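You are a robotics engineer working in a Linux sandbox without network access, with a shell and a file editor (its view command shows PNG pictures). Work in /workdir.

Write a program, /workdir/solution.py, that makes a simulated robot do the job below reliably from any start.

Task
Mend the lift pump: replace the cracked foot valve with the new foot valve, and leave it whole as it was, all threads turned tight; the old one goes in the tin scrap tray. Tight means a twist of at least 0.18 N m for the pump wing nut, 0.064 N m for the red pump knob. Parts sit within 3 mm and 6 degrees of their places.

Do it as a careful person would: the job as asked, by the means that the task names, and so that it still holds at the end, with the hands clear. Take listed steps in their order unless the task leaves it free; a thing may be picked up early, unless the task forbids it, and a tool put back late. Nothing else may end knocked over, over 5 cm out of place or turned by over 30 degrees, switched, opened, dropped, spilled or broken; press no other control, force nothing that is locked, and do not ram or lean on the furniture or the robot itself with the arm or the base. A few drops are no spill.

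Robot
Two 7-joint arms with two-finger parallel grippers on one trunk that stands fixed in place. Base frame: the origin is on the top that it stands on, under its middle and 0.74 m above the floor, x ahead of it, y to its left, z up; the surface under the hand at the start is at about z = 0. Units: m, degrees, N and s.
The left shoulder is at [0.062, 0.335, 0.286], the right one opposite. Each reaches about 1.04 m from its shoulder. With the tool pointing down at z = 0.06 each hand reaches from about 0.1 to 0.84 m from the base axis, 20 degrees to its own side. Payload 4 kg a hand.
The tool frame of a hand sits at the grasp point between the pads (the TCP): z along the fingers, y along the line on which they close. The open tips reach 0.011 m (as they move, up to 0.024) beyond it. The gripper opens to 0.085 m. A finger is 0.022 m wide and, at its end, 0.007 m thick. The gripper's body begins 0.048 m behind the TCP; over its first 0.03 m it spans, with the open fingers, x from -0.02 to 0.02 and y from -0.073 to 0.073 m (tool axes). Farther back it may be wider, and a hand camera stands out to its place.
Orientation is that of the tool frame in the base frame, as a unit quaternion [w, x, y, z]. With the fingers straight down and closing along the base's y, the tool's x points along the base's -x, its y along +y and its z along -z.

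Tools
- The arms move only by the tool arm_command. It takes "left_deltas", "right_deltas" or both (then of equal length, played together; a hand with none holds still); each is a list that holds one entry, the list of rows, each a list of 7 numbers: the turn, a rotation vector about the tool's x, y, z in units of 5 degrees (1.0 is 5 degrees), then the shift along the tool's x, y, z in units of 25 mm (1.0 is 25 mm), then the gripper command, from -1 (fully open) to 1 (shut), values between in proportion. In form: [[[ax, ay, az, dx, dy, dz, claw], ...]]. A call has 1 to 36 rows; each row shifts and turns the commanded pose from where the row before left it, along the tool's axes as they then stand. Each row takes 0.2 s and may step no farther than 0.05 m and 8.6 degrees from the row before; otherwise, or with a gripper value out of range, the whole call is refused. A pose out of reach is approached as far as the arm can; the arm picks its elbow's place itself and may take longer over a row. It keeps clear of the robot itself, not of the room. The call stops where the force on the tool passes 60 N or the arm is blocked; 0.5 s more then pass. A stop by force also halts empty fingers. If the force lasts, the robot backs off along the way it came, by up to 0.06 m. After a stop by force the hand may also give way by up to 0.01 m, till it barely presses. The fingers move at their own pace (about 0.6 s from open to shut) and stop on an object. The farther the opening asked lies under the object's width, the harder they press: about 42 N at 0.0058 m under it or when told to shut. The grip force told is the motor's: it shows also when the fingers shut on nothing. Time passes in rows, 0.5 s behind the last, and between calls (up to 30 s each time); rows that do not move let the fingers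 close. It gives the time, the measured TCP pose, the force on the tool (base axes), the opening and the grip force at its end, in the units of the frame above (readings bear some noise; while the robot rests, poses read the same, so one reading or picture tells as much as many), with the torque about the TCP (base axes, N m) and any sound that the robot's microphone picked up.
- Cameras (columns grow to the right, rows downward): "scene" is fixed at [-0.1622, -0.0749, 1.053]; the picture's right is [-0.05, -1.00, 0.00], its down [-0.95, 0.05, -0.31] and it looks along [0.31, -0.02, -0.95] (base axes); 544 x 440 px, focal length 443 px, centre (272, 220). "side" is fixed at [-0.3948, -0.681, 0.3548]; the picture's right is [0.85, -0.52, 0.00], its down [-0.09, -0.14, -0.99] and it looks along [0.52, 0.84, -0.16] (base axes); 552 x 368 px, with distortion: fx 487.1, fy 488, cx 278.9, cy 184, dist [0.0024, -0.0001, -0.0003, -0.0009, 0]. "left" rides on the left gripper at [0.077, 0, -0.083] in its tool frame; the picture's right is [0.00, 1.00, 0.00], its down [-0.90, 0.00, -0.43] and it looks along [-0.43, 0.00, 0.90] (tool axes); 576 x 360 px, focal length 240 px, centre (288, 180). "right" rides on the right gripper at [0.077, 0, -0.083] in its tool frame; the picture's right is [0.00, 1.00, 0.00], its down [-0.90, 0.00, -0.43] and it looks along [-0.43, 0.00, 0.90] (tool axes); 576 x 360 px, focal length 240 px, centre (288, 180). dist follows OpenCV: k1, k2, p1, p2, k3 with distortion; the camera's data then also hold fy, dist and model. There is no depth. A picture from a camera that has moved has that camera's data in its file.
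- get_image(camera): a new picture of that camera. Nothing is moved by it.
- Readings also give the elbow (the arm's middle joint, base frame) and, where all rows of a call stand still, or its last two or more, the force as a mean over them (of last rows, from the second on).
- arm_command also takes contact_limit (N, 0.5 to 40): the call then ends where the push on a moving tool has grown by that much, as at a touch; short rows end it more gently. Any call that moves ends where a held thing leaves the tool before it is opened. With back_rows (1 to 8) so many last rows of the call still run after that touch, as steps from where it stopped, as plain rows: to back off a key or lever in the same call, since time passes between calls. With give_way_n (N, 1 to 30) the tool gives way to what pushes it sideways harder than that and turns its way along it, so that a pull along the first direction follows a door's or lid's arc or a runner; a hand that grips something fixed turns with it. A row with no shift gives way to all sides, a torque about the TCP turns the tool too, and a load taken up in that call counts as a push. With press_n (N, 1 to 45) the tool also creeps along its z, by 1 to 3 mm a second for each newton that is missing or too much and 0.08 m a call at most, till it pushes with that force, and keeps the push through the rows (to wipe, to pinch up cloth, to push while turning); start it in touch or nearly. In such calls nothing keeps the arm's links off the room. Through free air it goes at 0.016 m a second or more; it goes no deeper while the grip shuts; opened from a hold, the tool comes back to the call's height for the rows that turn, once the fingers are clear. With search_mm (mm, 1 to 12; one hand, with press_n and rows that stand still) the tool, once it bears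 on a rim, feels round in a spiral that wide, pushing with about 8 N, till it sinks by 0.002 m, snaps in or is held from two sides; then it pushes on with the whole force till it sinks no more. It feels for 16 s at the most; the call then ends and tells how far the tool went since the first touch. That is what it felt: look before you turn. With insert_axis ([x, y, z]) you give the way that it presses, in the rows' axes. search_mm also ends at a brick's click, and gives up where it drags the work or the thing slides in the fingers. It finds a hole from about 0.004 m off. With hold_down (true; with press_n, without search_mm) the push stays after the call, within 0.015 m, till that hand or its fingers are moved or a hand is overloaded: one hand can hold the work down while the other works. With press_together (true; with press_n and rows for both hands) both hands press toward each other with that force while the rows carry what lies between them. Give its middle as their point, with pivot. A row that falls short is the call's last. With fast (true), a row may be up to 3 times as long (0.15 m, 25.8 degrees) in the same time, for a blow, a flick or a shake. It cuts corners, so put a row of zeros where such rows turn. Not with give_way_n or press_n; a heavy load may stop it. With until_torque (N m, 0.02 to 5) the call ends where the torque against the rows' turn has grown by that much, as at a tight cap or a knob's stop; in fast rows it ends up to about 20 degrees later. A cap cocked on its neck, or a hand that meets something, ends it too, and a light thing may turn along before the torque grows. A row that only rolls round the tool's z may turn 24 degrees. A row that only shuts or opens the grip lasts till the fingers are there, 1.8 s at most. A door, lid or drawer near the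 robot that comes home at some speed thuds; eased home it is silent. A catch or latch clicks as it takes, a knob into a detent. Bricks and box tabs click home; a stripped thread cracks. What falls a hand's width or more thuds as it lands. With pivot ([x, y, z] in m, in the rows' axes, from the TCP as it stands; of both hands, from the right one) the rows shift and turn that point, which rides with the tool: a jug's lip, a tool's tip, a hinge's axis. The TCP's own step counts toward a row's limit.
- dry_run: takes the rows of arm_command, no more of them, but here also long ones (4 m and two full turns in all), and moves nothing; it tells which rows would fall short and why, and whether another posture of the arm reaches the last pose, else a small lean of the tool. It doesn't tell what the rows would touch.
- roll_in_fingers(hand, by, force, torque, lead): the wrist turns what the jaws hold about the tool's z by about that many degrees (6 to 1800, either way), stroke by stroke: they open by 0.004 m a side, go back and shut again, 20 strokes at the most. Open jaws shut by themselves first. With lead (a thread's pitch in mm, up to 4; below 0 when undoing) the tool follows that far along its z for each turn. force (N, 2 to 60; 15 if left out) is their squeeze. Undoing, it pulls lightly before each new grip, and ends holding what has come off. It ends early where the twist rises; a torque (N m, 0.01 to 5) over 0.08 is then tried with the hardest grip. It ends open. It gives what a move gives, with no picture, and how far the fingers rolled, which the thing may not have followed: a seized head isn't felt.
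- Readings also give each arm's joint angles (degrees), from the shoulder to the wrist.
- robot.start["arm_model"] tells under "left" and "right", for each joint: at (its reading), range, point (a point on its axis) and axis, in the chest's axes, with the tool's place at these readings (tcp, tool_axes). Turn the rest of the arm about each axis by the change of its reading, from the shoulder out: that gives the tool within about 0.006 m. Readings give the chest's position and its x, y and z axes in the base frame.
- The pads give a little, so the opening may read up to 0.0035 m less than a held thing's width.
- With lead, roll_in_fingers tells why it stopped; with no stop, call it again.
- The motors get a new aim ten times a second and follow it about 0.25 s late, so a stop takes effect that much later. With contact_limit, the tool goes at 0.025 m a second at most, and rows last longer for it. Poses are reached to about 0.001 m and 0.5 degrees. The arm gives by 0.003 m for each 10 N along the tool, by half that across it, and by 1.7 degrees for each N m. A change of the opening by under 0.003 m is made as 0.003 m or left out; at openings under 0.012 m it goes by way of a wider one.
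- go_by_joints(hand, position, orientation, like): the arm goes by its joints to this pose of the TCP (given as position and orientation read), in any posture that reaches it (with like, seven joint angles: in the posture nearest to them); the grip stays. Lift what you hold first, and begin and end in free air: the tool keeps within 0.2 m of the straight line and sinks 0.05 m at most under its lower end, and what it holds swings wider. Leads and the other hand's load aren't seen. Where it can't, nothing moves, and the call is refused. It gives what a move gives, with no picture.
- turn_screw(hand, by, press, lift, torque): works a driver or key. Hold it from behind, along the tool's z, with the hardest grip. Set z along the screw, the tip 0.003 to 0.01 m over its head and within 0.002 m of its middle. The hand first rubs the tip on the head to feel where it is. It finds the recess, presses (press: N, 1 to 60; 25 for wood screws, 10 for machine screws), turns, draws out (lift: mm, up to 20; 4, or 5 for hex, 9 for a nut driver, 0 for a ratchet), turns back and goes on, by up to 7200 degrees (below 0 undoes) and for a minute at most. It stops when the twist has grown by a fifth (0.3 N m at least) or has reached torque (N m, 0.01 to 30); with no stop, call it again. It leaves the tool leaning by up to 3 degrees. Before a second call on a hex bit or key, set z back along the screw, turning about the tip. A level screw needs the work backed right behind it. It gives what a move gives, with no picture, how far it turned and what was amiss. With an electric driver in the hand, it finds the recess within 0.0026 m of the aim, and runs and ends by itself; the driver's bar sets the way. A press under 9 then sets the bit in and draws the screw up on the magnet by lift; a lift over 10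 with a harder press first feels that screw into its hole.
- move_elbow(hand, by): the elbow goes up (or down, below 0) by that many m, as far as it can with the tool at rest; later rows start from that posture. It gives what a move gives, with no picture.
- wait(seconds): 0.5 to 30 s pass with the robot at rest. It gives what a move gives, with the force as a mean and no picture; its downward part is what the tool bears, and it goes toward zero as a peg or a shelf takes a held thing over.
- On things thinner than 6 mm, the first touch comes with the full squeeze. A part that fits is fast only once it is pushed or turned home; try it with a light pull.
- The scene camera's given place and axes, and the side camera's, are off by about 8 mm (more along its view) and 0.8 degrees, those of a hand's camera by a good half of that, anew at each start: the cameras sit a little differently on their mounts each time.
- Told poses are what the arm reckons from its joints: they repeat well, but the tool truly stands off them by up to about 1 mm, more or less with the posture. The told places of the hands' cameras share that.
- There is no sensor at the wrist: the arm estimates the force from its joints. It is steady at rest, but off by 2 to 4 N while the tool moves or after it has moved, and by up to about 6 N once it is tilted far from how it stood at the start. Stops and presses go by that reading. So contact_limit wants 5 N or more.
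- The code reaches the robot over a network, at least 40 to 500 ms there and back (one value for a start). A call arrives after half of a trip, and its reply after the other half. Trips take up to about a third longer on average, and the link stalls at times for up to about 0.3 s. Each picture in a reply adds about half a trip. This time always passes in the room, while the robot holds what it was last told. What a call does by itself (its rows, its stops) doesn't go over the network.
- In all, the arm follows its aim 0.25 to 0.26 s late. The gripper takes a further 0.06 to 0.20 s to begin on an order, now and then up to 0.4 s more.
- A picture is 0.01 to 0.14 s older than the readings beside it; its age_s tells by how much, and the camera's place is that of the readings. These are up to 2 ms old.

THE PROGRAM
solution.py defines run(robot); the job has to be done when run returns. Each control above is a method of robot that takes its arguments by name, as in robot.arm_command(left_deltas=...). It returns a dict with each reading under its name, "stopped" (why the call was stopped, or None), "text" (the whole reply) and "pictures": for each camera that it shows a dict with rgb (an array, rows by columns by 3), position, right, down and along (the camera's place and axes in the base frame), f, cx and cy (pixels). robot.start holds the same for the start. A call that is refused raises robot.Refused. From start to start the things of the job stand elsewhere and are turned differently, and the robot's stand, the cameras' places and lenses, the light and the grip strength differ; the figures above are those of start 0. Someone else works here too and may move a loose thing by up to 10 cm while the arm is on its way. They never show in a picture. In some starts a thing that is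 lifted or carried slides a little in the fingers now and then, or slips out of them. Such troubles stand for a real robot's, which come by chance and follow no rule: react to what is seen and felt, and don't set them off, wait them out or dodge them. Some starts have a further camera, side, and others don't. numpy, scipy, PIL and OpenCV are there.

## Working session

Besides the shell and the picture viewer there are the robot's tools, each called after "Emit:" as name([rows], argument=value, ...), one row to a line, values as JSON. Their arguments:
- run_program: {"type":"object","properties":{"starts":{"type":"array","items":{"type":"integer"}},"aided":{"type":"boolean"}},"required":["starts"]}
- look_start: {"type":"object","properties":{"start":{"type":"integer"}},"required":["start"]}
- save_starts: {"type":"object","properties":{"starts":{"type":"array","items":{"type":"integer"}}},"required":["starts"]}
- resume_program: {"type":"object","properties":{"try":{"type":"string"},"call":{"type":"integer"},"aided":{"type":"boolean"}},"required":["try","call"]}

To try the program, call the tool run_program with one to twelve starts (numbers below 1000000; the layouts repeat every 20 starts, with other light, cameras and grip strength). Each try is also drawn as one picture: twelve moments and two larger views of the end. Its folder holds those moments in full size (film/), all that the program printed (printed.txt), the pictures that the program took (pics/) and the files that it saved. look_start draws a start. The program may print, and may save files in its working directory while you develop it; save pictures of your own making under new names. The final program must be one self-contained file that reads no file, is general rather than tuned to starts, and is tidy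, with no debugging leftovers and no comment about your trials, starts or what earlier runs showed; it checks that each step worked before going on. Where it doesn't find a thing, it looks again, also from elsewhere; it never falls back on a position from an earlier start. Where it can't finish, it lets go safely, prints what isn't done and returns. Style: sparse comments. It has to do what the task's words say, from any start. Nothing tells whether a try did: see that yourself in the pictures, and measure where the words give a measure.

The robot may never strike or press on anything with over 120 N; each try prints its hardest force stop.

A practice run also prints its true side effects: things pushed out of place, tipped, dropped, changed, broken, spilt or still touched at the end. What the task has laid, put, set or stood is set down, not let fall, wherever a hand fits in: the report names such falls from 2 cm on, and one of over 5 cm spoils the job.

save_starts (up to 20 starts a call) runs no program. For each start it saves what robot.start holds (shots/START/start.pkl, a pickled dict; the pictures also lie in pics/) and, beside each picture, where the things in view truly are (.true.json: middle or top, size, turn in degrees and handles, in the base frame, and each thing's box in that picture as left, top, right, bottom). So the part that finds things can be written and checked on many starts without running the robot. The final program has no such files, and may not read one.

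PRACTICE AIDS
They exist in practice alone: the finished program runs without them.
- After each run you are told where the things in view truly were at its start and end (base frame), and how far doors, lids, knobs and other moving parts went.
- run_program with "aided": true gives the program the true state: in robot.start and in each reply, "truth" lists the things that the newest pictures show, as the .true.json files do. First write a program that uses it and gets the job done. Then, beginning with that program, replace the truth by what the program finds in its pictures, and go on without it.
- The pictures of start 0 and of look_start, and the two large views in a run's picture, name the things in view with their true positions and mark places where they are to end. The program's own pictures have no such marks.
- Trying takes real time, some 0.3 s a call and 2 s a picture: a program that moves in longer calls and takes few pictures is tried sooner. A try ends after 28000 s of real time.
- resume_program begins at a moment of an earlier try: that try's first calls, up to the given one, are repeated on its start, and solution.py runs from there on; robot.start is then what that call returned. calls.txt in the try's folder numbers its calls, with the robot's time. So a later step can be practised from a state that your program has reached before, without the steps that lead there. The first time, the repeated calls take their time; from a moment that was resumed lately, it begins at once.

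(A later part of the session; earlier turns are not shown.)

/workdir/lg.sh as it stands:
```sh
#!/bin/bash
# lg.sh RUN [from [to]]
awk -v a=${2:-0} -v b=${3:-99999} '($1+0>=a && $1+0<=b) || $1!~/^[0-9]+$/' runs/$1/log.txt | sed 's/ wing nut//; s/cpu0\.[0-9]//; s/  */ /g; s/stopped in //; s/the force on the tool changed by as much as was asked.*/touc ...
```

```bash
cd /workdir; W=150 ./lg.sh 032_start16 | grep -v felt | awk '$1+0>=60' | head -130
```

```text
60 138s grip second [259.8 160.6 147.9] y-115 t0 ERR [-0.2 -0.4 -0.1] dy-0.6 (true y-114 t0) | r g14.8 F[0 0 2] 
62 142s pull 1.0 second [259.5 160.2 152.2] y-48 t0 ERR [-0.5 -0.8 4.2] dy66.5 (true y-114 t0) | r g14.8 F[ 2 -2 0] 
66 147s match 0.89 of 1 second
66 147s check_grip second [380.8 14.9 29.5] y-132 t0 ERR [-0.2 -0.1 -0.5] dy2.6 (true y-135 t0) | r g14.8 F[1 0 0] 
68 151s stop: row 1 (right): touch
68 151s lower -0.0008 second [380.2 15. -0.8] y-135 t0 ERR [ -0.8 0. -30.8] dy0.4 (true y-135 t0) | r g14.8 F[2 1 0] 
70 154s release second [380.2 15. 0. ] y-135 t0 ERR [ -0.8 0. -30. ] dy0.4 (true y-135 t0) | r g33.6 F[ 2 0 -2] 
71 154s match 0.95 of 1 second
71 154s examine 1.0 second [380.4 14.8 0. ] y-137 t0 ERR [-0.6 -0.2 0. ] dy0.1 (true y-137 t0) | r g33.6 F[ 2 0 -2] 
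71 154s == step 3 take_off plunger
74 158s match 0.90 of 1 plunger
74 158s examine 1.0 plunger [260.4 104.4 52. ] y-90 t0 ERR [ 0.4 -0.6 0. ] dy0.3 (true y-90 t0) | r g64.8 F[ 0 0 -1] 
77 164s grip plunger [260.4 104.4 52. ] y-90 t0 ERR [ 0.4 -0.6 0. ] dy0.3 (true y-90 t0) | r g37.7 F[-1 1 0] 
78 165s pull 1.0 plunger [259.5 103.6 59.6] y-90 t0 ERR [-0.1 -1.3 7.6] dy0.2 (true y-90 t0) | r g37.7 F[ 0 0 -3] 
82 170s match 0.91 of 1 plunger
82 170s check_grip plunger [ 260. -106. 30.3] y-105 t0 ERR [ 0.3 -0. 0.3] dy1.1 (true y-106 t0) | r g37.7 F[ 0 1 -4] 
84 174s stop: row 1 (right): touch
84 174s lower -0.0001 plunger [ 2.593e+02 -1.058e+02 -1.000e-01] y-105 t0 ERR [ -0.3 0.4 -30.1] dy1.1 (true y-106 t0) | r g37.7 F[ 0 0 -2] 
86 176s release plunger [ 259.3 -105.8 0. ] y-105 t0 ERR [ -0.7 0.2 -30. ] dy1.1 (true y-106 t0) | r g64.8 F[1 0 0] 
87 176s match 0.95 of 1 plunger
87 176s examine 1.0 plunger [ 259.6 -105.3 0. ] y-105 t0 ERR [ 0.6 -0.3 0. ] dy0.6 (true y-106 t0) | r g64.8 F[1 0 0] 
87 176s == step 4 take_off barrel
90 182s match 0.74 of 1 barrel
90 182s examine 1.0 barrel [259.6 104.9 30. ] y-89 t0 ERR [ 0.1 -0.3 0. ] dy0.6 (true y-90 t0) | r g74.8 F[-1 -1 0] 
93 188s grip barrel [259.6 104.9 30. ] y-89 t0 ERR [ 0.1 -0.3 0. ] dy0.6 (true y-90 t0) | r g50.0 F[1 1 1] 
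94 189s pull 1.0 barrel [259. 105.4 37.3] y-89 t0 ERR [-0.4 -0.1 7.4] dy0.6 (true y-90 t0) | r g50.0 F[-2 2 -5] 
98 195s match 0.89 of 1 barrel
98 195s check_grip barrel [ 364.5 -197.5 28.7] y-139 t1 ERR [ 0. -0.6 -0.6] dy1.7 (true y-141 t1) | r g50.0 F[ 3 2 -6] 
100 199s stop: row 1 (right): touch
100 199s lower -0.0002 barrel [ 3.635e+02 -1.950e+02 -2.000e-01] y-140 t0 ERR [ -0.6 1. -29.1] dy0.8 (true y-141 t1) | r g50.0 F[ 0 -1 -2] 
102 202s release barrel [ 363.5 -195. 0. ] y-140 t0 ERR [ -0.9 1. -29. ] dy0.8 (true y-141 t1) | r g75.6 F[2 0 0] 
103 202s match 0.90 of 1 barrel
103 202s examine 1.0 barrel [ 363.3 -196. 0. ] y-142 t0 ERR [ 0.2 -0.7 0. ] dy0.4 (true y-142 t0) | r g75.6 F[2 0 0] 
103 202s == step 5 scrap
106 207s match 0.78 of 1 cracked valve
106 207s examine 1.0 cracked valve [260.4 104.7 30. ] y-90 t0 ERR [ 0.4 -0.3 0. ] dy0.2 (true y-90 t0) | r g45.6 F[0 1 3] 
109 212s grip cracked valve [260.4 104.7 30. ] y-90 t0 ERR [ 0.4 -0.3 0. ] dy0.2 (true y-90 t0) | r g17.6 F[1 0 0] 
110 213s pull 1.0 cracked valve [260.2 105. 38.5] y-90 t0 ERR [ 0.2 -0.1 8.5] dy0.3 (true y-90 t0) | r g17.6 F[ 0 0 -2] 
114 218s match 0.80 of 1 cracked valve
114 218s check_grip cracked valve [332.1 290.1 103. ] y-105 t0 ERR [ 0.1 1. -1. ] dy-0.1 (true y-105 t0) | r g17.6 F[ 1 0 -1] 
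114 218s tray 0.75 [326. 290. 0.]
116 224s stop: row 1 (right): touch
116 224s lower -0.0009 cracked valve [325.7 290.7 3.1] y-105 t0 ERR [ -6.3 1.6 -100.9] dy-0.1 (true y-105 t0) | r g17.6 F[-1 1 4] 
118 226s release cracked valve [325.7 290.7 4. ] y-105 t0 ERR [ -6.3 1.7 -100. ] dy-0.1 (true y-105 t0) | r g45.6 F[0 2 0] 
118 226s == step 6 seat new valve
134 260s match 0.98 of 1 new valve
134 260s examine 1.0 new valve [ 155.3 -252.8 0. ] y-60 t0 ERR [-0.7 1.2 0. ] dy14.0 (true y106 t0) | l g45.2 F[ 0 -1 -2] 
137 266s grip new valve [ 155.3 -252.8 0. ] y-60 t0 ERR [-0.7 1.2 0. ] dy14.0 (true y106 t0) | l g18.1 F[ 1 1 -1] 
138 267s pull 1.0 new valve [ 155. -252.1 7.2] y-60 t0 ERR [-1. 1.9 7.2] dy13.8 (true y106 t0) | l g18.1 F[ 2 0 -1] 
142 274s match 0.84 of 1 new valve
142 274s check_grip new valve [379.9 180.6 29. ] y-15 t0 ERR [-0.1 0.6 -1. ] dy14.0 (true y151 t1) | l g18.1 F[ 2 -2 -2] 
144 278s stop: row 1 (left): touch
144 278s lower -0.0006 new valve [380. 179.6 -0.6] y-15 t0 ERR [ 0. -0.4 -30.6] dy13.9 (true y151 t1) | l g18.1 F[0 0 0] 
146 280s release new valve [380. 179.6 0. ] y-15 t0 ERR [ 0. -0.4 -30. ] dy13.9 (true y151 t1) | l g45.2 F[ 1 -2 -2] 
147 280s match 0.90 of 1 new valve
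147 280s examine 1.0 new valve [380.3 179.6 0. ] y-15 t0 ERR [ 0.3 0.6 -0. ] dy13.9 (true y151 t0) | l g45.2 F[ 1 -2 -2] 
154 297s match 0.89 of 1 new valve
154 297s examine 1.0 new valve [380.6 179.1 0. ] y-15 t0 ERR [ 0.6 0.1 -0. ] dy13.9 (true y151 t0) | r g45.6 F[1 0 0] 
157 303s grip new valve [380.6 179.1 0. ] y-15 t0 ERR [ 0.6 0.1 -0. ] dy13.9 (true y151 t0) | r g18.1 F[1 1 1] 
158 304s pull 1.0 new valve [380.9 179.6 7.7] y-15 t0 ERR [0.9 0.6 7.7] dy14.0 (true y151 t0) | r g18.1 F[ 0 2 -2] 
162 308s match 0.91 of 1 new valve
162 308s check_grip new valve [259.6 104.8 55.9] y-15 t0 ERR [ 0.6 0.8 -0.1] dy14.1 (true y151 t0) | r g18.1 F[1 0 1] 
164 311s stop: row 1 (right): touch
164 311s lower -0.0004 new valve [260.8 105.5 29.6] y-15 t0 ERR [ 1.8 1.5 -26.4] dy14.1 (true y151 t0) | r g18.1 F[0 1 1] 
164 311s insert 1.0 new valve [260.8 105.5 29.6] y-15 t0 ERR [ 1.8 1.5 -26.4] dy14.1 (true y151 t0) | r g18.1 F[0 1 1] 
166 314s release new valve [260.8 105.5 30. ] y-15 t0 ERR [ 1.8 1.5 -26. ] dy14.1 (true y151 t0) | r g45.2 F[0 0 0] 
167 314s match 0.90 of 1 new valve
167 314s examine 1.0 new valve [260.9 104.7 30. ] y-15 t0 ERR [-0.1 -0.3 -0. ] dy14.1 (true y151 t0) | r g45.2 F[0 0 0] 
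167 314s == step 7 seat barrel
170 318s match 0.91 of 1 barrel
170 318s examine 1.0 barrel [ 363.2 -196.2 0. ] y-142 t0 ERR [ 0.1 -0.9 0. ] dy0.2 (true y-142 t0) | r g75.2 F[0 2 0] 
173 324s grip barrel [ 363.2 -196.2 0. ] y-142 t0 ERR [ 0.1 -0.9 0. ] dy0.2 (true y-142 t0) | r g50.0 F[ 1 -2 1] 
174 326s pull 1.0 barrel [ 363.3 -196.3 8.8] y-142 t0 ERR [ 0.1 -0.9 8.7] dy0.5 (true y-142 t0) | r g50.0 F[ 1 0 -4] 
177 329s stop: row 6 (right): the held thing left the tool
180 334s recover | r g12.0 F[-1 -2 0] 
183 337s MOVED? pump barrel [0.351, -0.18, 0.045] -142.0 0 [0.292, -0.186, 0.019] -32.0 90
183 337s match 0.91 of 7 barrel
183 337s match -0.33 of 1 barrel
196 367s match 0.91 of 7 barrel
196 367s match 0.91 of 7 barrel
196 367s match 0.92 of 3 barrel
196 367s match 0.91 of 1 barrel
196 367s study 1.0 barrel [ 331.8 -157.3 25. ] y-104 t90 ERR [ 0.3 0.4 -0. ] dy-72.0 (true y-32 t90) | l g85.3 F[ 0 -1 -1] cpu2.3
196 367s hunt barrel [ 331.8 -157.3 25. ] y-104 t90 ERR [ 0.3 0.4 -0. ] dy-72.0 (true y-32 t90) | l g85.3 F[ 0 -1 -1] cpu2.6
199 376s match 0.84 of 1 barrel
199 376s examine 1.0 barrel [ 331.8 -157.1 25. ] y-104 t90 ERR [ 0.2 0.6 -0. ] dy-72.0 (true y-32 t90) | l g75.2 F[ 3 1 -1] 
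202 382s grip barrel [ 331.8 -157.1 25. ] y-104 t90 ERR [ 0.2 0.6 -0. ] dy-72.0 (true y-32 t90) | l g50.0 F[ 0 1 -1] 
203 383s pull 1.0 barrel [ 331.6 -156.9 31. ] y-104 t90 ERR [-0. 0.8 6.2] dy-72.1 (true y-32 t90) | l g50.0 F[ 2 -1 -6] 
209 400s MOVED? pump plunger [0.259, -0.105, 0.067] -106.0 0 [0.269, -0.055, 0.061] -111.0 44
209 400s match 0.48 of 1 barrel
209 400s check_grip barrel [607. 533.6 39.1] y38 t0 ERR [-16. -6.7 -8.9] dy-12.1 (true y50 t34) | l g48.9 F[ 1 -4 -6] 
211 405s stop: row 1 (left): touch
211 405s lower 0.003 barrel [608.1 533.8 3. ] y38 t0 ERR [-14.9 -6.5 -45. ] dy-12.1 (true y50 t34) | l g48.9 F[ 0 -3 -4] 
213 408s release barrel [608.1 533.8 0. ] y38 t0 ERR [-14.9 -6.5 -48. ] dy-12.1 (true y50 t34) | l g75.6 F[ 2 -4 -2] 
218 422s match 0.92 of 7 barrel
218 422s match 0.00 of 1 barrel
227 435s match 0.92 of 7 barrel
227 435s match 0.92 of 7 barrel
227 435s match 0.92 of 3 barrel
227 435s match 0.92 of 1 barrel
227 435s study 1.0 barrel [642.2 518.2 22.9] y10 t88 ERR [-0.3 0.8 -0.5] dy71.5 (true y-62 t90) | l g85.3 F[ 0 -1 -2] cpu2.0
227 435s hunt barrel [642.2 518.2 22.9] y10 t88 ERR [-0.3 0.8 -0.5] dy71.5 (true y-62 t90) | l g85.3 F[ 0 -1 -2] cpu2.3
227 435s stand_up barrel [642.2 518.2 22.9] y10 t88 ERR [-0.3 0.8 -0.5] dy71.5 (true y-62 t90) | l g85.3 F[ 0 -1 -2] cpu2.6
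232 447s match 0.84 of 1 barrel
232 447s examine 1.0 barrel [642. 518.3 22.9] y10 t88 ERR [-0. 0.6 -0.5] dy72.0 (true y-62 t90) | l g75.2 F[ 0 -2 -1] 
235 454s grip barrel [642. 518.3 22.9] y10 t88 ERR [-0. 0.6 -0.5] dy72.0 (true y-62 t90) | l g49.6 F[ 2 -1 -2] 
236 455s pull 1.0 barrel [641.4 518.9 30.9] y10 t88 ERR [-0.5 1.1 7.6] dy72.2 (true y-62 t90) | l g49.6 F[ 1 -2 -7] 
239 460s stop: row 14 (left): the held thing left the tool
239 460s sound: heard: thud
239 460s stand_up RAISED Retry the barrel slipped out
242 464s recover | l g18.1 F[ 0 -2 -2] 
245 467s MOVED? pump barrel [0.611, 0.48, 0.019] -62.0 90 [0.627, 0.446, 0.019] -72.0 90
245 467s match 0.88 of 7 barrel
245 467s match 0.00 of 1 barrel
254 481s match 0.92 of 7 barrel
254 481s match 0.92 of 7 barrel
254 481s match 0.92 of 3 barrel
254 481s match 0.92 of 1 barrel
254 481s study 1.0 barrel [675.3 443.1 22.6] y-144 t88 ERR [-0.5 0.5 -0.4] dy-71.9 (true y-72 t90) | l g85.3 F[ 0 -2 -2] cpu1.8
254 481s hunt barrel [675.3 443.1 22.6] y-144 t88 ERR [-0.5 0.5 -0.4] dy-71.9 (true y-72 t90) | l g85.3 F[ 0 -2 -2] cpu2.1
257 488s match 0.93 of 1 barrel
257 488s examine 1.0 barrel [675.8 443.5 22.6] y-144 t88 ERR [ 0.1 0.7 -0.4] dy-71.8 (true y-72 t90) | l g75.2 F[ 0 0 -1] 
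260 494s grip barrel [675.8 443.5 22.6] y-144 t88 ERR [ 0.1 0.7 -0.4] dy-71.8 (true y-72 t90) | l g49.6 F[ 0 -1 -3] 
261 495s pull 1.0 barrel [676.4 443.8 28.5] y-144 t87 ERR [0.6 1. 5.7] dy-71.8 (true y-72 t90) | l g49.6 F[ 0 -2 -7] 
265 503s match 0.98 of 1 barrel
265 503s check_grip barrel [ 374. -179.1 29.6] y79 t2 ERR [-0.9 -2.4 -1.7] dy-7.2 (true y86 t7) | l g48.9 F[ 2 0 -6] 
267 508s stop: row 1 (left): touch
267 508s lower -0.0014 barrel [ 365.2 -194.1 5.3] y78 t16 ERR [ -4.4 -8.5 -29.2] dy-8.3 (true y86 t7) | l g48.9 F[ 2 -2 -5] 
269 510s release barrel [ 365.2 -194.1 0. ] y78 t0 ERR [-10.7 -19.3 -31. ] dy-8.3 (true y86 t7) | l g75.6 F[ 2 -1 -3] 
272 513s match 0.06 of 7 barrel
```

View /workdir/runs/032_start16/film.png

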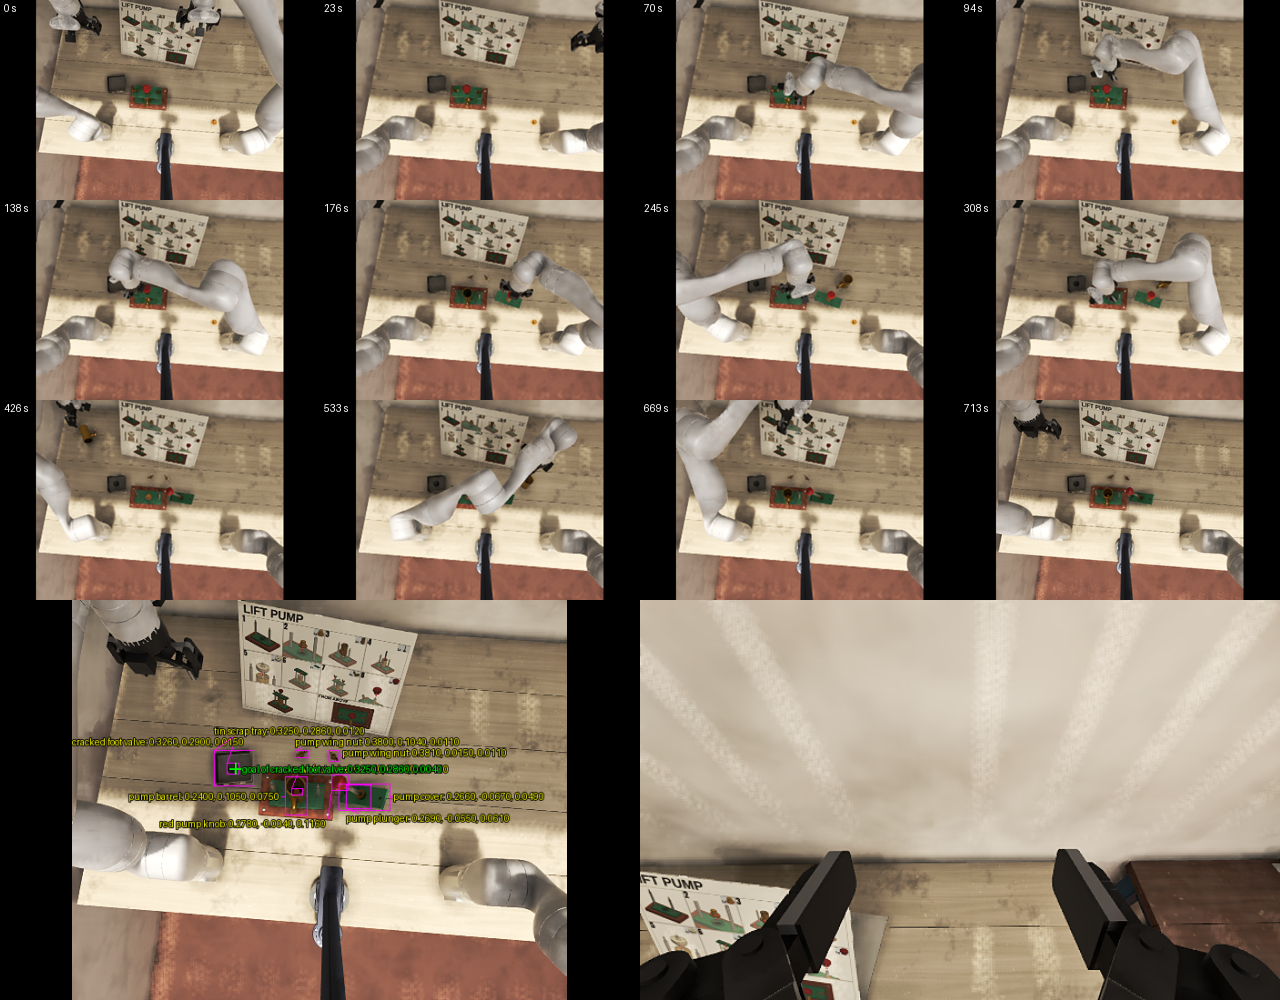

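```bash
cd /workdir; W=140 ./lg.sh 032_start16 272 | grep -v felt | head -60; for r in 18 3; do echo "== $r"; W=140 ./lg.sh 032_start$r | grep -v felt | grep -B7 -A1 -m2 "RAISED\|recover" | head -40; done
```

```text
272 513s match 0.06 of 7 barrel
272 513s match -1.66 of 1 barrel
275 518s match 0.35 of 7 barrel
275 518s match -1.28 of 1 barrel
284 533s match 0.46 of 7 barrel
284 533s match 0.71 of 7 barrel
284 533s match 0.71 of 3 barrel
284 533s match 0.73 of 1 barrel
284 533s study 1.0 barrel [ 362.8 -199.5 -0. ] y95 t0 ERR [ 0.2 1.1 -0. ] dy-0.3 (true y95 t0) | l g85.3 F[ 0 -1 -3] cpu2.0
284 533s hunt barrel [ 362.8 -199.5 -0. ] y95 t0 ERR [ 0.2 1.1 -0. ] dy-0.3 (true y95 t0) | l g85.3 F[ 0 -1 -3] cpu2.8
291 552s match 0.90 of 1 barrel
291 552s examine 1.0 barrel [ 362.2 -200.5 -0. ] y96 t0 ERR [-0.4 0.3 -0. ] dy0.5 (true y95 t0) | r g75.2 F[0 1 1] 
294 558s grip barrel [ 362.2 -200.5 -0. ] y96 t0 ERR [-0.4 0.3 -0. ] dy0.5 (true y95 t0) | r g50.0 F[0 2 0] 
295 559s pull 1.0 barrel [ 361.9 -200.8 8. ] y95 t0 ERR [-0.5 -0. 7.9] dy0.3 (true y95 t0) | r g50.0 F[ 0 0 -5] 
299 567s match 0.89 of 1 barrel
299 567s check_grip barrel [259.5 106. 73.6] y-88 t1 ERR [ 0.1 -0.1 -0.4] dy1.7 (true y-90 t0) | r g50.0 F[ 1 0 -4] 
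301 571s stop: row 1 (right): touch
301 571s lower -0.0005 barrel [260. 105.4 29.5] y-90 t0 ERR [ 0.5 0.4 -44.5] dy0.2 (true y-90 t0) | r g50.0 F[ 0 0 -3] 
301 571s insert 1.0 barrel [260. 105.4 29.5] y-90 t0 ERR [ 0.5 0.4 -44.5] dy0.2 (true y-90 t0) | r g50.0 F[ 0 0 -3] 
303 574s release barrel [260. 105.4 30. ] y-90 t0 ERR [ 0.5 0.3 -44. ] dy0.2 (true y-90 t0) | r g75.6 F[-1 1 -1] 
304 574s match 0.88 of 1 barrel
304 574s examine 1.0 barrel [259.7 103.9 30. ] y-91 t0 ERR [ 0.2 -0.7 0. ] dy0.8 (true y-92 t0) | r g75.6 F[-1 1 -1] 
304 574s == step 8 close
307 579s match -0.34 of 1 plunger
307 579s examine 0.0 plunger [ 259.6 -105.3 0. ] y-105 t0 ERR [ -9.4 -50.3 6. ] dy-0.4 (true y-105 t44) | r g65.7 F[1 0 0] 
310 583s match 0.07 of 7 plunger
310 583s match -1.69 of 1 plunger
313 589s match 0.00 of 7 plunger
313 589s match -0.44 of 1 plunger
316 594s match 0.06 of 7 plunger
316 594s match -1.90 of 1 plunger
319 601s match 0.08 of 7 plunger
319 601s match -1.61 of 1 plunger
326 616s match 0.22 of 7 plunger
326 616s match -0.23 of 1 plunger
330 625s match 0.22 of 7 plunger
330 625s match -1.34 of 1 plunger
333 632s match 0.23 of 7 plunger
333 632s match -1.61 of 1 plunger
336 639s match 0.11 of 7 plunger
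336 639s match -1.73 of 1 plunger
339 647s match 0.32 of 7 plunger
339 647s match -1.69 of 1 plunger
348 661s match -0.03 of 7 plunger
348 661s match -0.04 of 7 plunger
348 661s match -0.03 of 3 plunger
348 661s match 0.20 of 1 plunger
348 661s study 0.0 plunger [ 259.6 -105.3 0. ] y-105 t0 ERR [ -9.4 -50.3 6. ] dy-0.4 (true y-105 t44) | l g85.3 F[-1 0 -2] cpu4.4
351 669s match -1.82 of 1 plunger
362 694s match -1.04 of 1 plunger
365 700s match 0.00 of 1 plunger
365 700s hunt RAISED Failed the plunger is nowhere to be seen
368 705s recover | l g85.3 F[ 0 0 -3] 
371 710s recover | l g85.3 F[ 0 0 -3] 
== 18
20 42s first [211.2 -1.1 142. ] y-89 t0 ERR [ 1.2 -0.1 0. ] dy0.7 (true y-90 t0) True
20 42s second [209.8 110.8 142. ] y-89 t0 ERR [-0.2 -0.2 0. ] dy0.7 (true y-90 t0) True
20 42s mounts {'scene': [4.9, -10.2, 7.4, -0.3, -0.4, -1.0], 'left': [0.0, 0.0, 0.0, 0.0, 0.0, 0.0], 'right': [-0.4, 0.4, 0.2, -0.2, -0.0, -
20 42s == step 1 take_off first
24 49s finger first [211.2 -1.1 142. ] y-89 t0 ERR [ 1.2 -0.1 0. ] dy0.7 (true y-90 t0) | r g0.0 F[0 0 1] 
29 67s match 0.80 of 1 first
29 67s examine 1.0 first [208.2 -5.7 142.1] y-90 t0 ERR [-1.8 -4.7 -2.9] dy-1.7 (true y92 t0) | r g33.9 F[0 0 0] 
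32 72s recover | r g45.8 F[0 0 1] 
35 75s match 0.72 of 1 first
35 75s examine 1.0 first [210.7 -3.5 142.1] y-88 t0 ERR [ 0.7 -2.5 -2.9] dy0.0 (true y92 t0) | r g33.9 F[ 0 -1 1] 
38 80s grip first [210.7 -3.5 142.1] y-88 t0 ERR [ 0.7 -2.5 -2.9] dy0.0 (true y92 t0) | r g14.7 F[-3 -1 3] 
40 82s pull 0.0 first [210. -4.2 143.7] y-88 t0 ERR [ 0.1 -3.1 -1.3] dy0.2 (true y92 t0) | r g14.7 F[-4 -3 3] 
42 84s release first [210. -4.2 143.6] y-88 t0 ERR [ 0. -3.2 -1.4] dy0.2 (true y92 t0) | r g33.9 F[0 0 1] 
45 89s recover | r g45.8 F[0 0 1] 
48 92s finger first [210. -4.2 143.6] y-88 t0 ERR [ 0. -3.2 -1.4] dy0.2 (true y92 t0) | r g0.0 F[ 3 -1 -1] 
== 3
31 76s match 0.85 of 1 first
31 76s examine 1.0 first [398.8 91.5 147.9] y146 t0 ERR [-0.2 1.5 -0.1] dy1.0 (true y145 t0) | l g34.0 F[ 0 0 -1] 
34 82s grip first [399.4 90.8 147.9] y146 t0 ERR [ 0.4 0.8 -0.1] dy1.0 (true y145 t0) | l g14.8 F[1 0 1] 
36 86s pull 1.0 first [399.1 91. 152.2] y-138 t0 ERR [0.1 1. 4.2] dy77.3 (true y145 t0) | l g14.8 F[ 0 1 -1] 
40 92s match 0.86 of 1 first
40 92s check_grip first [455.8 -30.5 29. ] y82 t0 ERR [-0.2 -0.6 -1. ] dy-2.3 (true y84 t0) | l g14.8 F[1 1 0] 
41 94s stop: row 1 (left): the held thing left the tool
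41 94s lower RAISED Retry the first slipped out
44 98s recover | l g12.0 F[1 0 0] 
47 102s match 0.82 of 7 first
```

```bash
cd /workdir; echo "== 14"; W=140 ./lg.sh 032_start14 | grep -v felt | grep -B9 -A6 -m1 "RAISED" | head -40; grep -h "slipped\|left the tool" runs/0[0-3]*/log.txt | grep stop | wc -l; for f in runs/0[23]*/log.txt; do grep -B2 "left the tool" $f | grep -v match | cut -c1-110 | sed "s|^|$(echo $f | cut -d/ -f2) |"; done | grep -A1 "pull\|grip\|lower" | head -60
```

```text
== 14
183 299s match 0.87 of 1 plunger
183 299s examine 1.0 plunger [160.7 5.1 52. ] y-88 t0 ERR [-0.3 0.1 0. ] dy2.2 (true y-90 t0) | r g65.1 F[0 1 1] 
186 306s stop: row 1 (right): touch
187 307s press_cover 1.0 first [281.2 4.3 0. ] y179 t0 ERR [ 0.2 -0.7 0. ] dy0.8 (true y178 t0) | r g20.3 F[1 2 1] 
190 312s stop: row 1 (right): touch
191 313s press_cover 1.0 second [282. -71.3 0. ] y-138 t0 ERR [ 1. -0.3 0. ] dy0.1 (true y-138 t0) | r g20.3 F[-1 2 0] 
191 313s == step 9 fasten first
194 317s match 0.93 of 1 first
194 317s examine 1.0 first [281.3 4.4 0. ] y178 t0 ERR [ 0.3 -0.6 0. ] dy0.3 (true y178 t0) | r g34.3 F[-1 1 1] 
197 322s grip RAISED Retry the fingers missed the first
197 322s start_thread RAISED Retry the fingers missed the first
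197 322s fasten RAISED Retry the fingers missed the first
200 326s recover | r g12.1 F[-1 2 1] 
203 329s match 0.71 of 6 first
203 329s match -2.00 of 1 first
212 341s match 0.85 of 6 first
7
026_start0 199 337s grip ->  second wing nut [ 330.1 -106.1    0. ] y-120 t0 ERR [-0.9 -2.1  0. ] dy-0.2 (true y-120 t0) 
026_start0 202 340s    stop: stopped in row 7 (left hand): the held thing left the tool; the commanded pose is now the me
029_start0 254 412s grip ->  first wing nut [ 208.9 -102.5  148. ] y52 t0 ERR [-1.1 -1.5 -0. ] dy0.1 (true y52 t0) | l g1
029_start0 256 415s pull -> 1.0 first wing nut [ 208.5 -102.5  151.8] y131 t0 ERR [-1.5 -1.5  3.8] dy79.3 (true y52 t0) |
029_start0 259 418s    stop: stopped in row 11 (left hand): the held thing left the tool; the commanded pose is now the m
--
031_start14 71 147s grip ->  plunger [161.2   4.5  52. ] y-90 t0 ERR [ 1.2 -0.5  0. ] dy0.1 (true y-90 t0) | r g37.4 F[-2 
031_start14 72 148s    stop: stopped in row 4 (right hand): the held thing left the tool; the commanded pose is now the me
032_start16 173 324s grip ->  barrel [ 363.2 -196.2    0. ] y-142 t0 ERR [ 0.1 -0.9  0. ] dy0.2 (true y-142 t0) | r g50.0 
032_start16 174 326s pull -> 1.0 barrel [ 363.3 -196.3    8.8] y-142 t0 ERR [ 0.1 -0.9  8.7] dy0.5 (true y-142 t0) | r g50
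032_start16 177 329s    stop: stopped in row 6 (right hand): the held thing left the tool; the commanded pose is now the m
--
032_start16 235 454s grip ->  barrel [642.  518.3  22.9] y10 t88 ERR [-0.   0.6 -0.5] dy72.0 (true y-62 t90) | l g49.6 F[ 
032_start16 236 455s pull -> 1.0 barrel [641.4 518.9  30.9] y10 t88 ERR [-0.5  1.1  7.6] dy72.2 (true y-62 t90) | l g49.6 
032_start16 239 460s    stop: stopped in row 14 (left hand): the held thing left the tool; the commanded pose is now the m
032_start3 40 92s check_grip ->  first wing nut [455.8 -30.5  29. ] y82 t0 ERR [-0.2 -0.6 -1. ] dy-2.3 (true y84 t0) | l 
032_start3 41 94s    stop: stopped in row 1 (left hand): the held thing left the tool; the commanded pose is now the meas
--
032_start3 62 126s grip ->  first wing nut [473.1 -34.   11.8] y63 t117 ERR [ 1.8  0.6 -0.2] dy-0.8 (true y64 t117) | l g
032_start3 63 127s pull -> 1.0 first wing nut [472.8 -33.4  19.5] y63 t117 ERR [1.6 1.3 7.5] dy-0.8 (true y64 t117) | l g
032_start3 66 133s    stop: stopped in row 16 (left hand): the held thing left the tool; the commanded pose is now the me
```

```bash
cd /workdir; W=150 ./lg.sh 032_start14 212 225 | grep -v felt | grep -v match| head -8; echo; sed -n '/step 1 take/,/recover/p' runs/032_start18/log.txt | cut -c1-200; sed -n 24,30p runs/032_start18/calls.txt | cut -c1-260; echo; W=150 ./lg.sh 032_start3 41 110 | grep -v "felt\|match" | head -30; cat hook_topple.py; grep -l "plunger.* t\(8\|9\)[0-9] ERR" runs/*/log.txt
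```

```text
212 341s study 1.0 first [302.5 63.3 0. ] y-179 t0 ERR [ 1.5 -0.7 0. ] dy0.3 (true y-179 t0) | r g85.0 F[-1 -1 0] cpu1.4
212 341s hunt first [302.5 63.3 0. ] y-179 t0 ERR [ 1.5 -0.7 0. ] dy0.3 (true y-179 t0) | r g85.0 F[-1 -1 0] cpu1.6
215 349s examine 1.0 first [302.5 63.3 0. ] y-178 t0 ERR [ 1.5 -0.7 0. ] dy0.7 (true y-179 t0) | r g33.5 F[-1 2 1] 
218 354s grip first [302.5 63.3 0. ] y-178 t0 ERR [ 1.5 -0.7 0. ] dy0.7 (true y-179 t0) | r g14.8 F[-1 3 3] 
219 355s pull 1.0 first [302.4 63.2 7.8] y-178 t0 ERR [ 1.5 -0.9 7.8] dy0.6 (true y-179 t0) | r g14.8 F[0 2 0] 
223 360s check_grip first [160.7 -51.3 171.5] y-69 t0 ERR [ 0.7 0.8 -0.5] dy1.1 (true y-70 t0) | r g14.8 F[-2 1 0] 
225 363s stop: row 1 (right): touch
225 363s lower 0.0002 first [160.9 -51.7 148.2] y-69 t0 ERR [ 0.9 0.3 -23.8] dy0.5 (true y-70 t0) | r g14.0 F[-1 4 2] 

20 42s == step 1 take_off first wing nut
24 49s finger ->  first wing nut [211.2  -1.1 142. ] y-89 t0 ERR [ 1.2 -0.1  0. ] dy0.7 (true y-90 t0) | r g0.0 F[0 0 1] cpu0.0
29 67s      match 0.80 of 1 first wing nut
29 67s examine -> 1.0 first wing nut [208.2  -5.7 142.1] y-90 t0 ERR [-1.8 -4.7 -2.9] dy-1.7 (true y92 t0) | r g33.9 F[0 0 0] cpu0.1
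32 72s recover ->   | r g45.8 F[0 0 1] cpu0.0
24 48.6 s arm_command
25 56.6 s arm_command
26 64.5 s arm_command
27 65.4 s arm_command
28 67.3 s arm_command
29 67.5 s get_image
30 68.8 s arm_command

41 94s stop: row 1 (left): the held thing left the tool
41 94s lower RAISED Retry the first slipped out
44 98s recover | l g12.0 F[1 0 0] 
56 115s study 1.0 first [472. -34.4 11.8] y65 t117 ERR [ 0.8 0.5 -0.2] dy1.0 (true y64 t117) | l g84.8 F[ 0 1 -1] cpu1.2
56 115s hunt first [472. -34.4 11.8] y65 t117 ERR [ 0.8 0.5 -0.2] dy1.0 (true y64 t117) | l g84.8 F[ 0 1 -1] cpu1.7
59 120s examine 1.0 first [473.1 -34. 11.8] y63 t117 ERR [ 1.8 0.6 -0.2] dy-0.8 (true y64 t117) | l g56.0 F[-2 -1 -1] 
62 126s grip first [473.1 -34. 11.8] y63 t117 ERR [ 1.8 0.6 -0.2] dy-0.8 (true y64 t117) | l g10.4 F[-1 1 2] 
63 127s pull 1.0 first [472.8 -33.4 19.5] y63 t117 ERR [1.6 1.3 7.5] dy-0.8 (true y64 t117) | l g10.4 F[-2 0 -1] 
66 133s stop: row 16 (left): the held thing left the tool
66 133s sound: heard: thud
66 133s stand_up RAISED Retry the first slipped out
69 137s recover | l g12.0 F[0 0 0] 
82 158s study 1.0 first [506. 231. 4.7] y174 t90 ERR [-0.1 0.8 -2.2] dy-17.2 (true y11 t90) | l g85.2 F[ 0 0 -2] cpu1.4
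82 158s hunt first [506. 231. 4.7] y174 t90 ERR [-0.1 0.8 -2.2] dy-17.2 (true y11 t90) | l g85.2 F[ 0 0 -2] cpu1.8
85 162s examine 1.0 first [506.4 229.8 4.7] y177 t90 ERR [-0.3 -0.5 -2.2] dy-14.3 (true y11 t90) | l g56.4 F[ 2 -2 -2] 
88 168s grip first [506.4 229.8 4.7] y177 t90 ERR [-0.3 -0.5 -2.2] dy-14.3 (true y11 t90) | l g14.0 F[ 2 -1 2] 
89 169s pull 1.0 first [505.9 229.9 12.9] y177 t90 ERR [-0.8 -0.4 6. ] dy-14.1 (true y11 t90) | l g14.0 F[ 2 0 -3] 
95 184s check_grip first [629.9 334.1 33.9] y63 t0 ERR [ 1.9 -0.9 -3.1] dy47.2 (true y-164 t8) | l g14.0 F[ 4 4 -2] 
97 187s lower -0.0028 first [642.4 334.7 -2.8] y73 t0 ERR [ 14.3 -0.3 -39.8] dy56.7 (true y-164 t8) | l g14.0 F[3 4 2] 
99 190s release first [642.4 334.7 0. ] y73 t0 ERR [ 14.4 -0.3 -37. ] dy56.7 (true y-164 t8) | l g34.4 F[ 4 5 -3] 

PLAN = [([0.3, 0.136, 0.004], None), ([0.182, 0.245, 0.004], 'barrel'), ([0.115, 0.208, 0.004], 'plunger'), ([0.675, 0.173, 0.004], None), ([0.222, 0.343, 0.004], 'new valve'), ([0.16, 0.197, 0.004], None), ([0.315, 0.228, 0.004], 'first wing nut'), ([0.634, 0.019, 0.004], None), ([0.271, 0.398, 0.004], None), ([0.209, 0.237, 0.004], None), ([0.563, 0.173, 0.004], None), ([0.259, 0.219, 0.004], None), ([0.164, 0.176, 0.004], None), ([0.255, 0.273, 0.004], None), ([0.17, 0.187, 0.004], None), ([0.295, 0.34, 0.004], None), ([0.325, 0.286, 0.004], None), ([0.227, 0.334, 0.004], None), ([0.252, 0.253, 0.004], None), ([0.353, 0.287, 0.004], None)]
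_check = Job.check_grip
def _cg(self, arm):
    part = arm.load
    name = min(PLAN, key=lambda x: apart(x[0], self.tray.p))[1]
    if part.name == name and not getattr(self, 'done', False):
        self.done = True
        if name == 'new valve':
            spot = self.room.free_spot(part, [arm])
            self.travel(arm, *part.tool_for(spot + UP * 0.03, part.R))
        lean, up = {'barrel': (36, 0.0), 'plunger': (25, 0.0)}.get(name, (80, 0.06))
        arm.go(arm.aim + UP * up)
        if lean > 50:
            out = heading(bearing(arm.aim - arm.shoulder))
            arm.go(R=turn(np.cross(out, UP) * 60) @ arm.aim_R)
        else:
            arm.go(R=arm.aim_R @ turn([0, lean, 0]))
        R0 = upright(arm.yaw)
        arm.load, part.held, part.seen = None, None, False
        arm.go(width=OPEN)
        arm.go(arm.aim + UP * 0.1)
        arm.go(R=R0)
        log('TOPPLED', name)
        raise Retry('test drop')
    return _check(self, arm)
Job.check_grip = _cg
```

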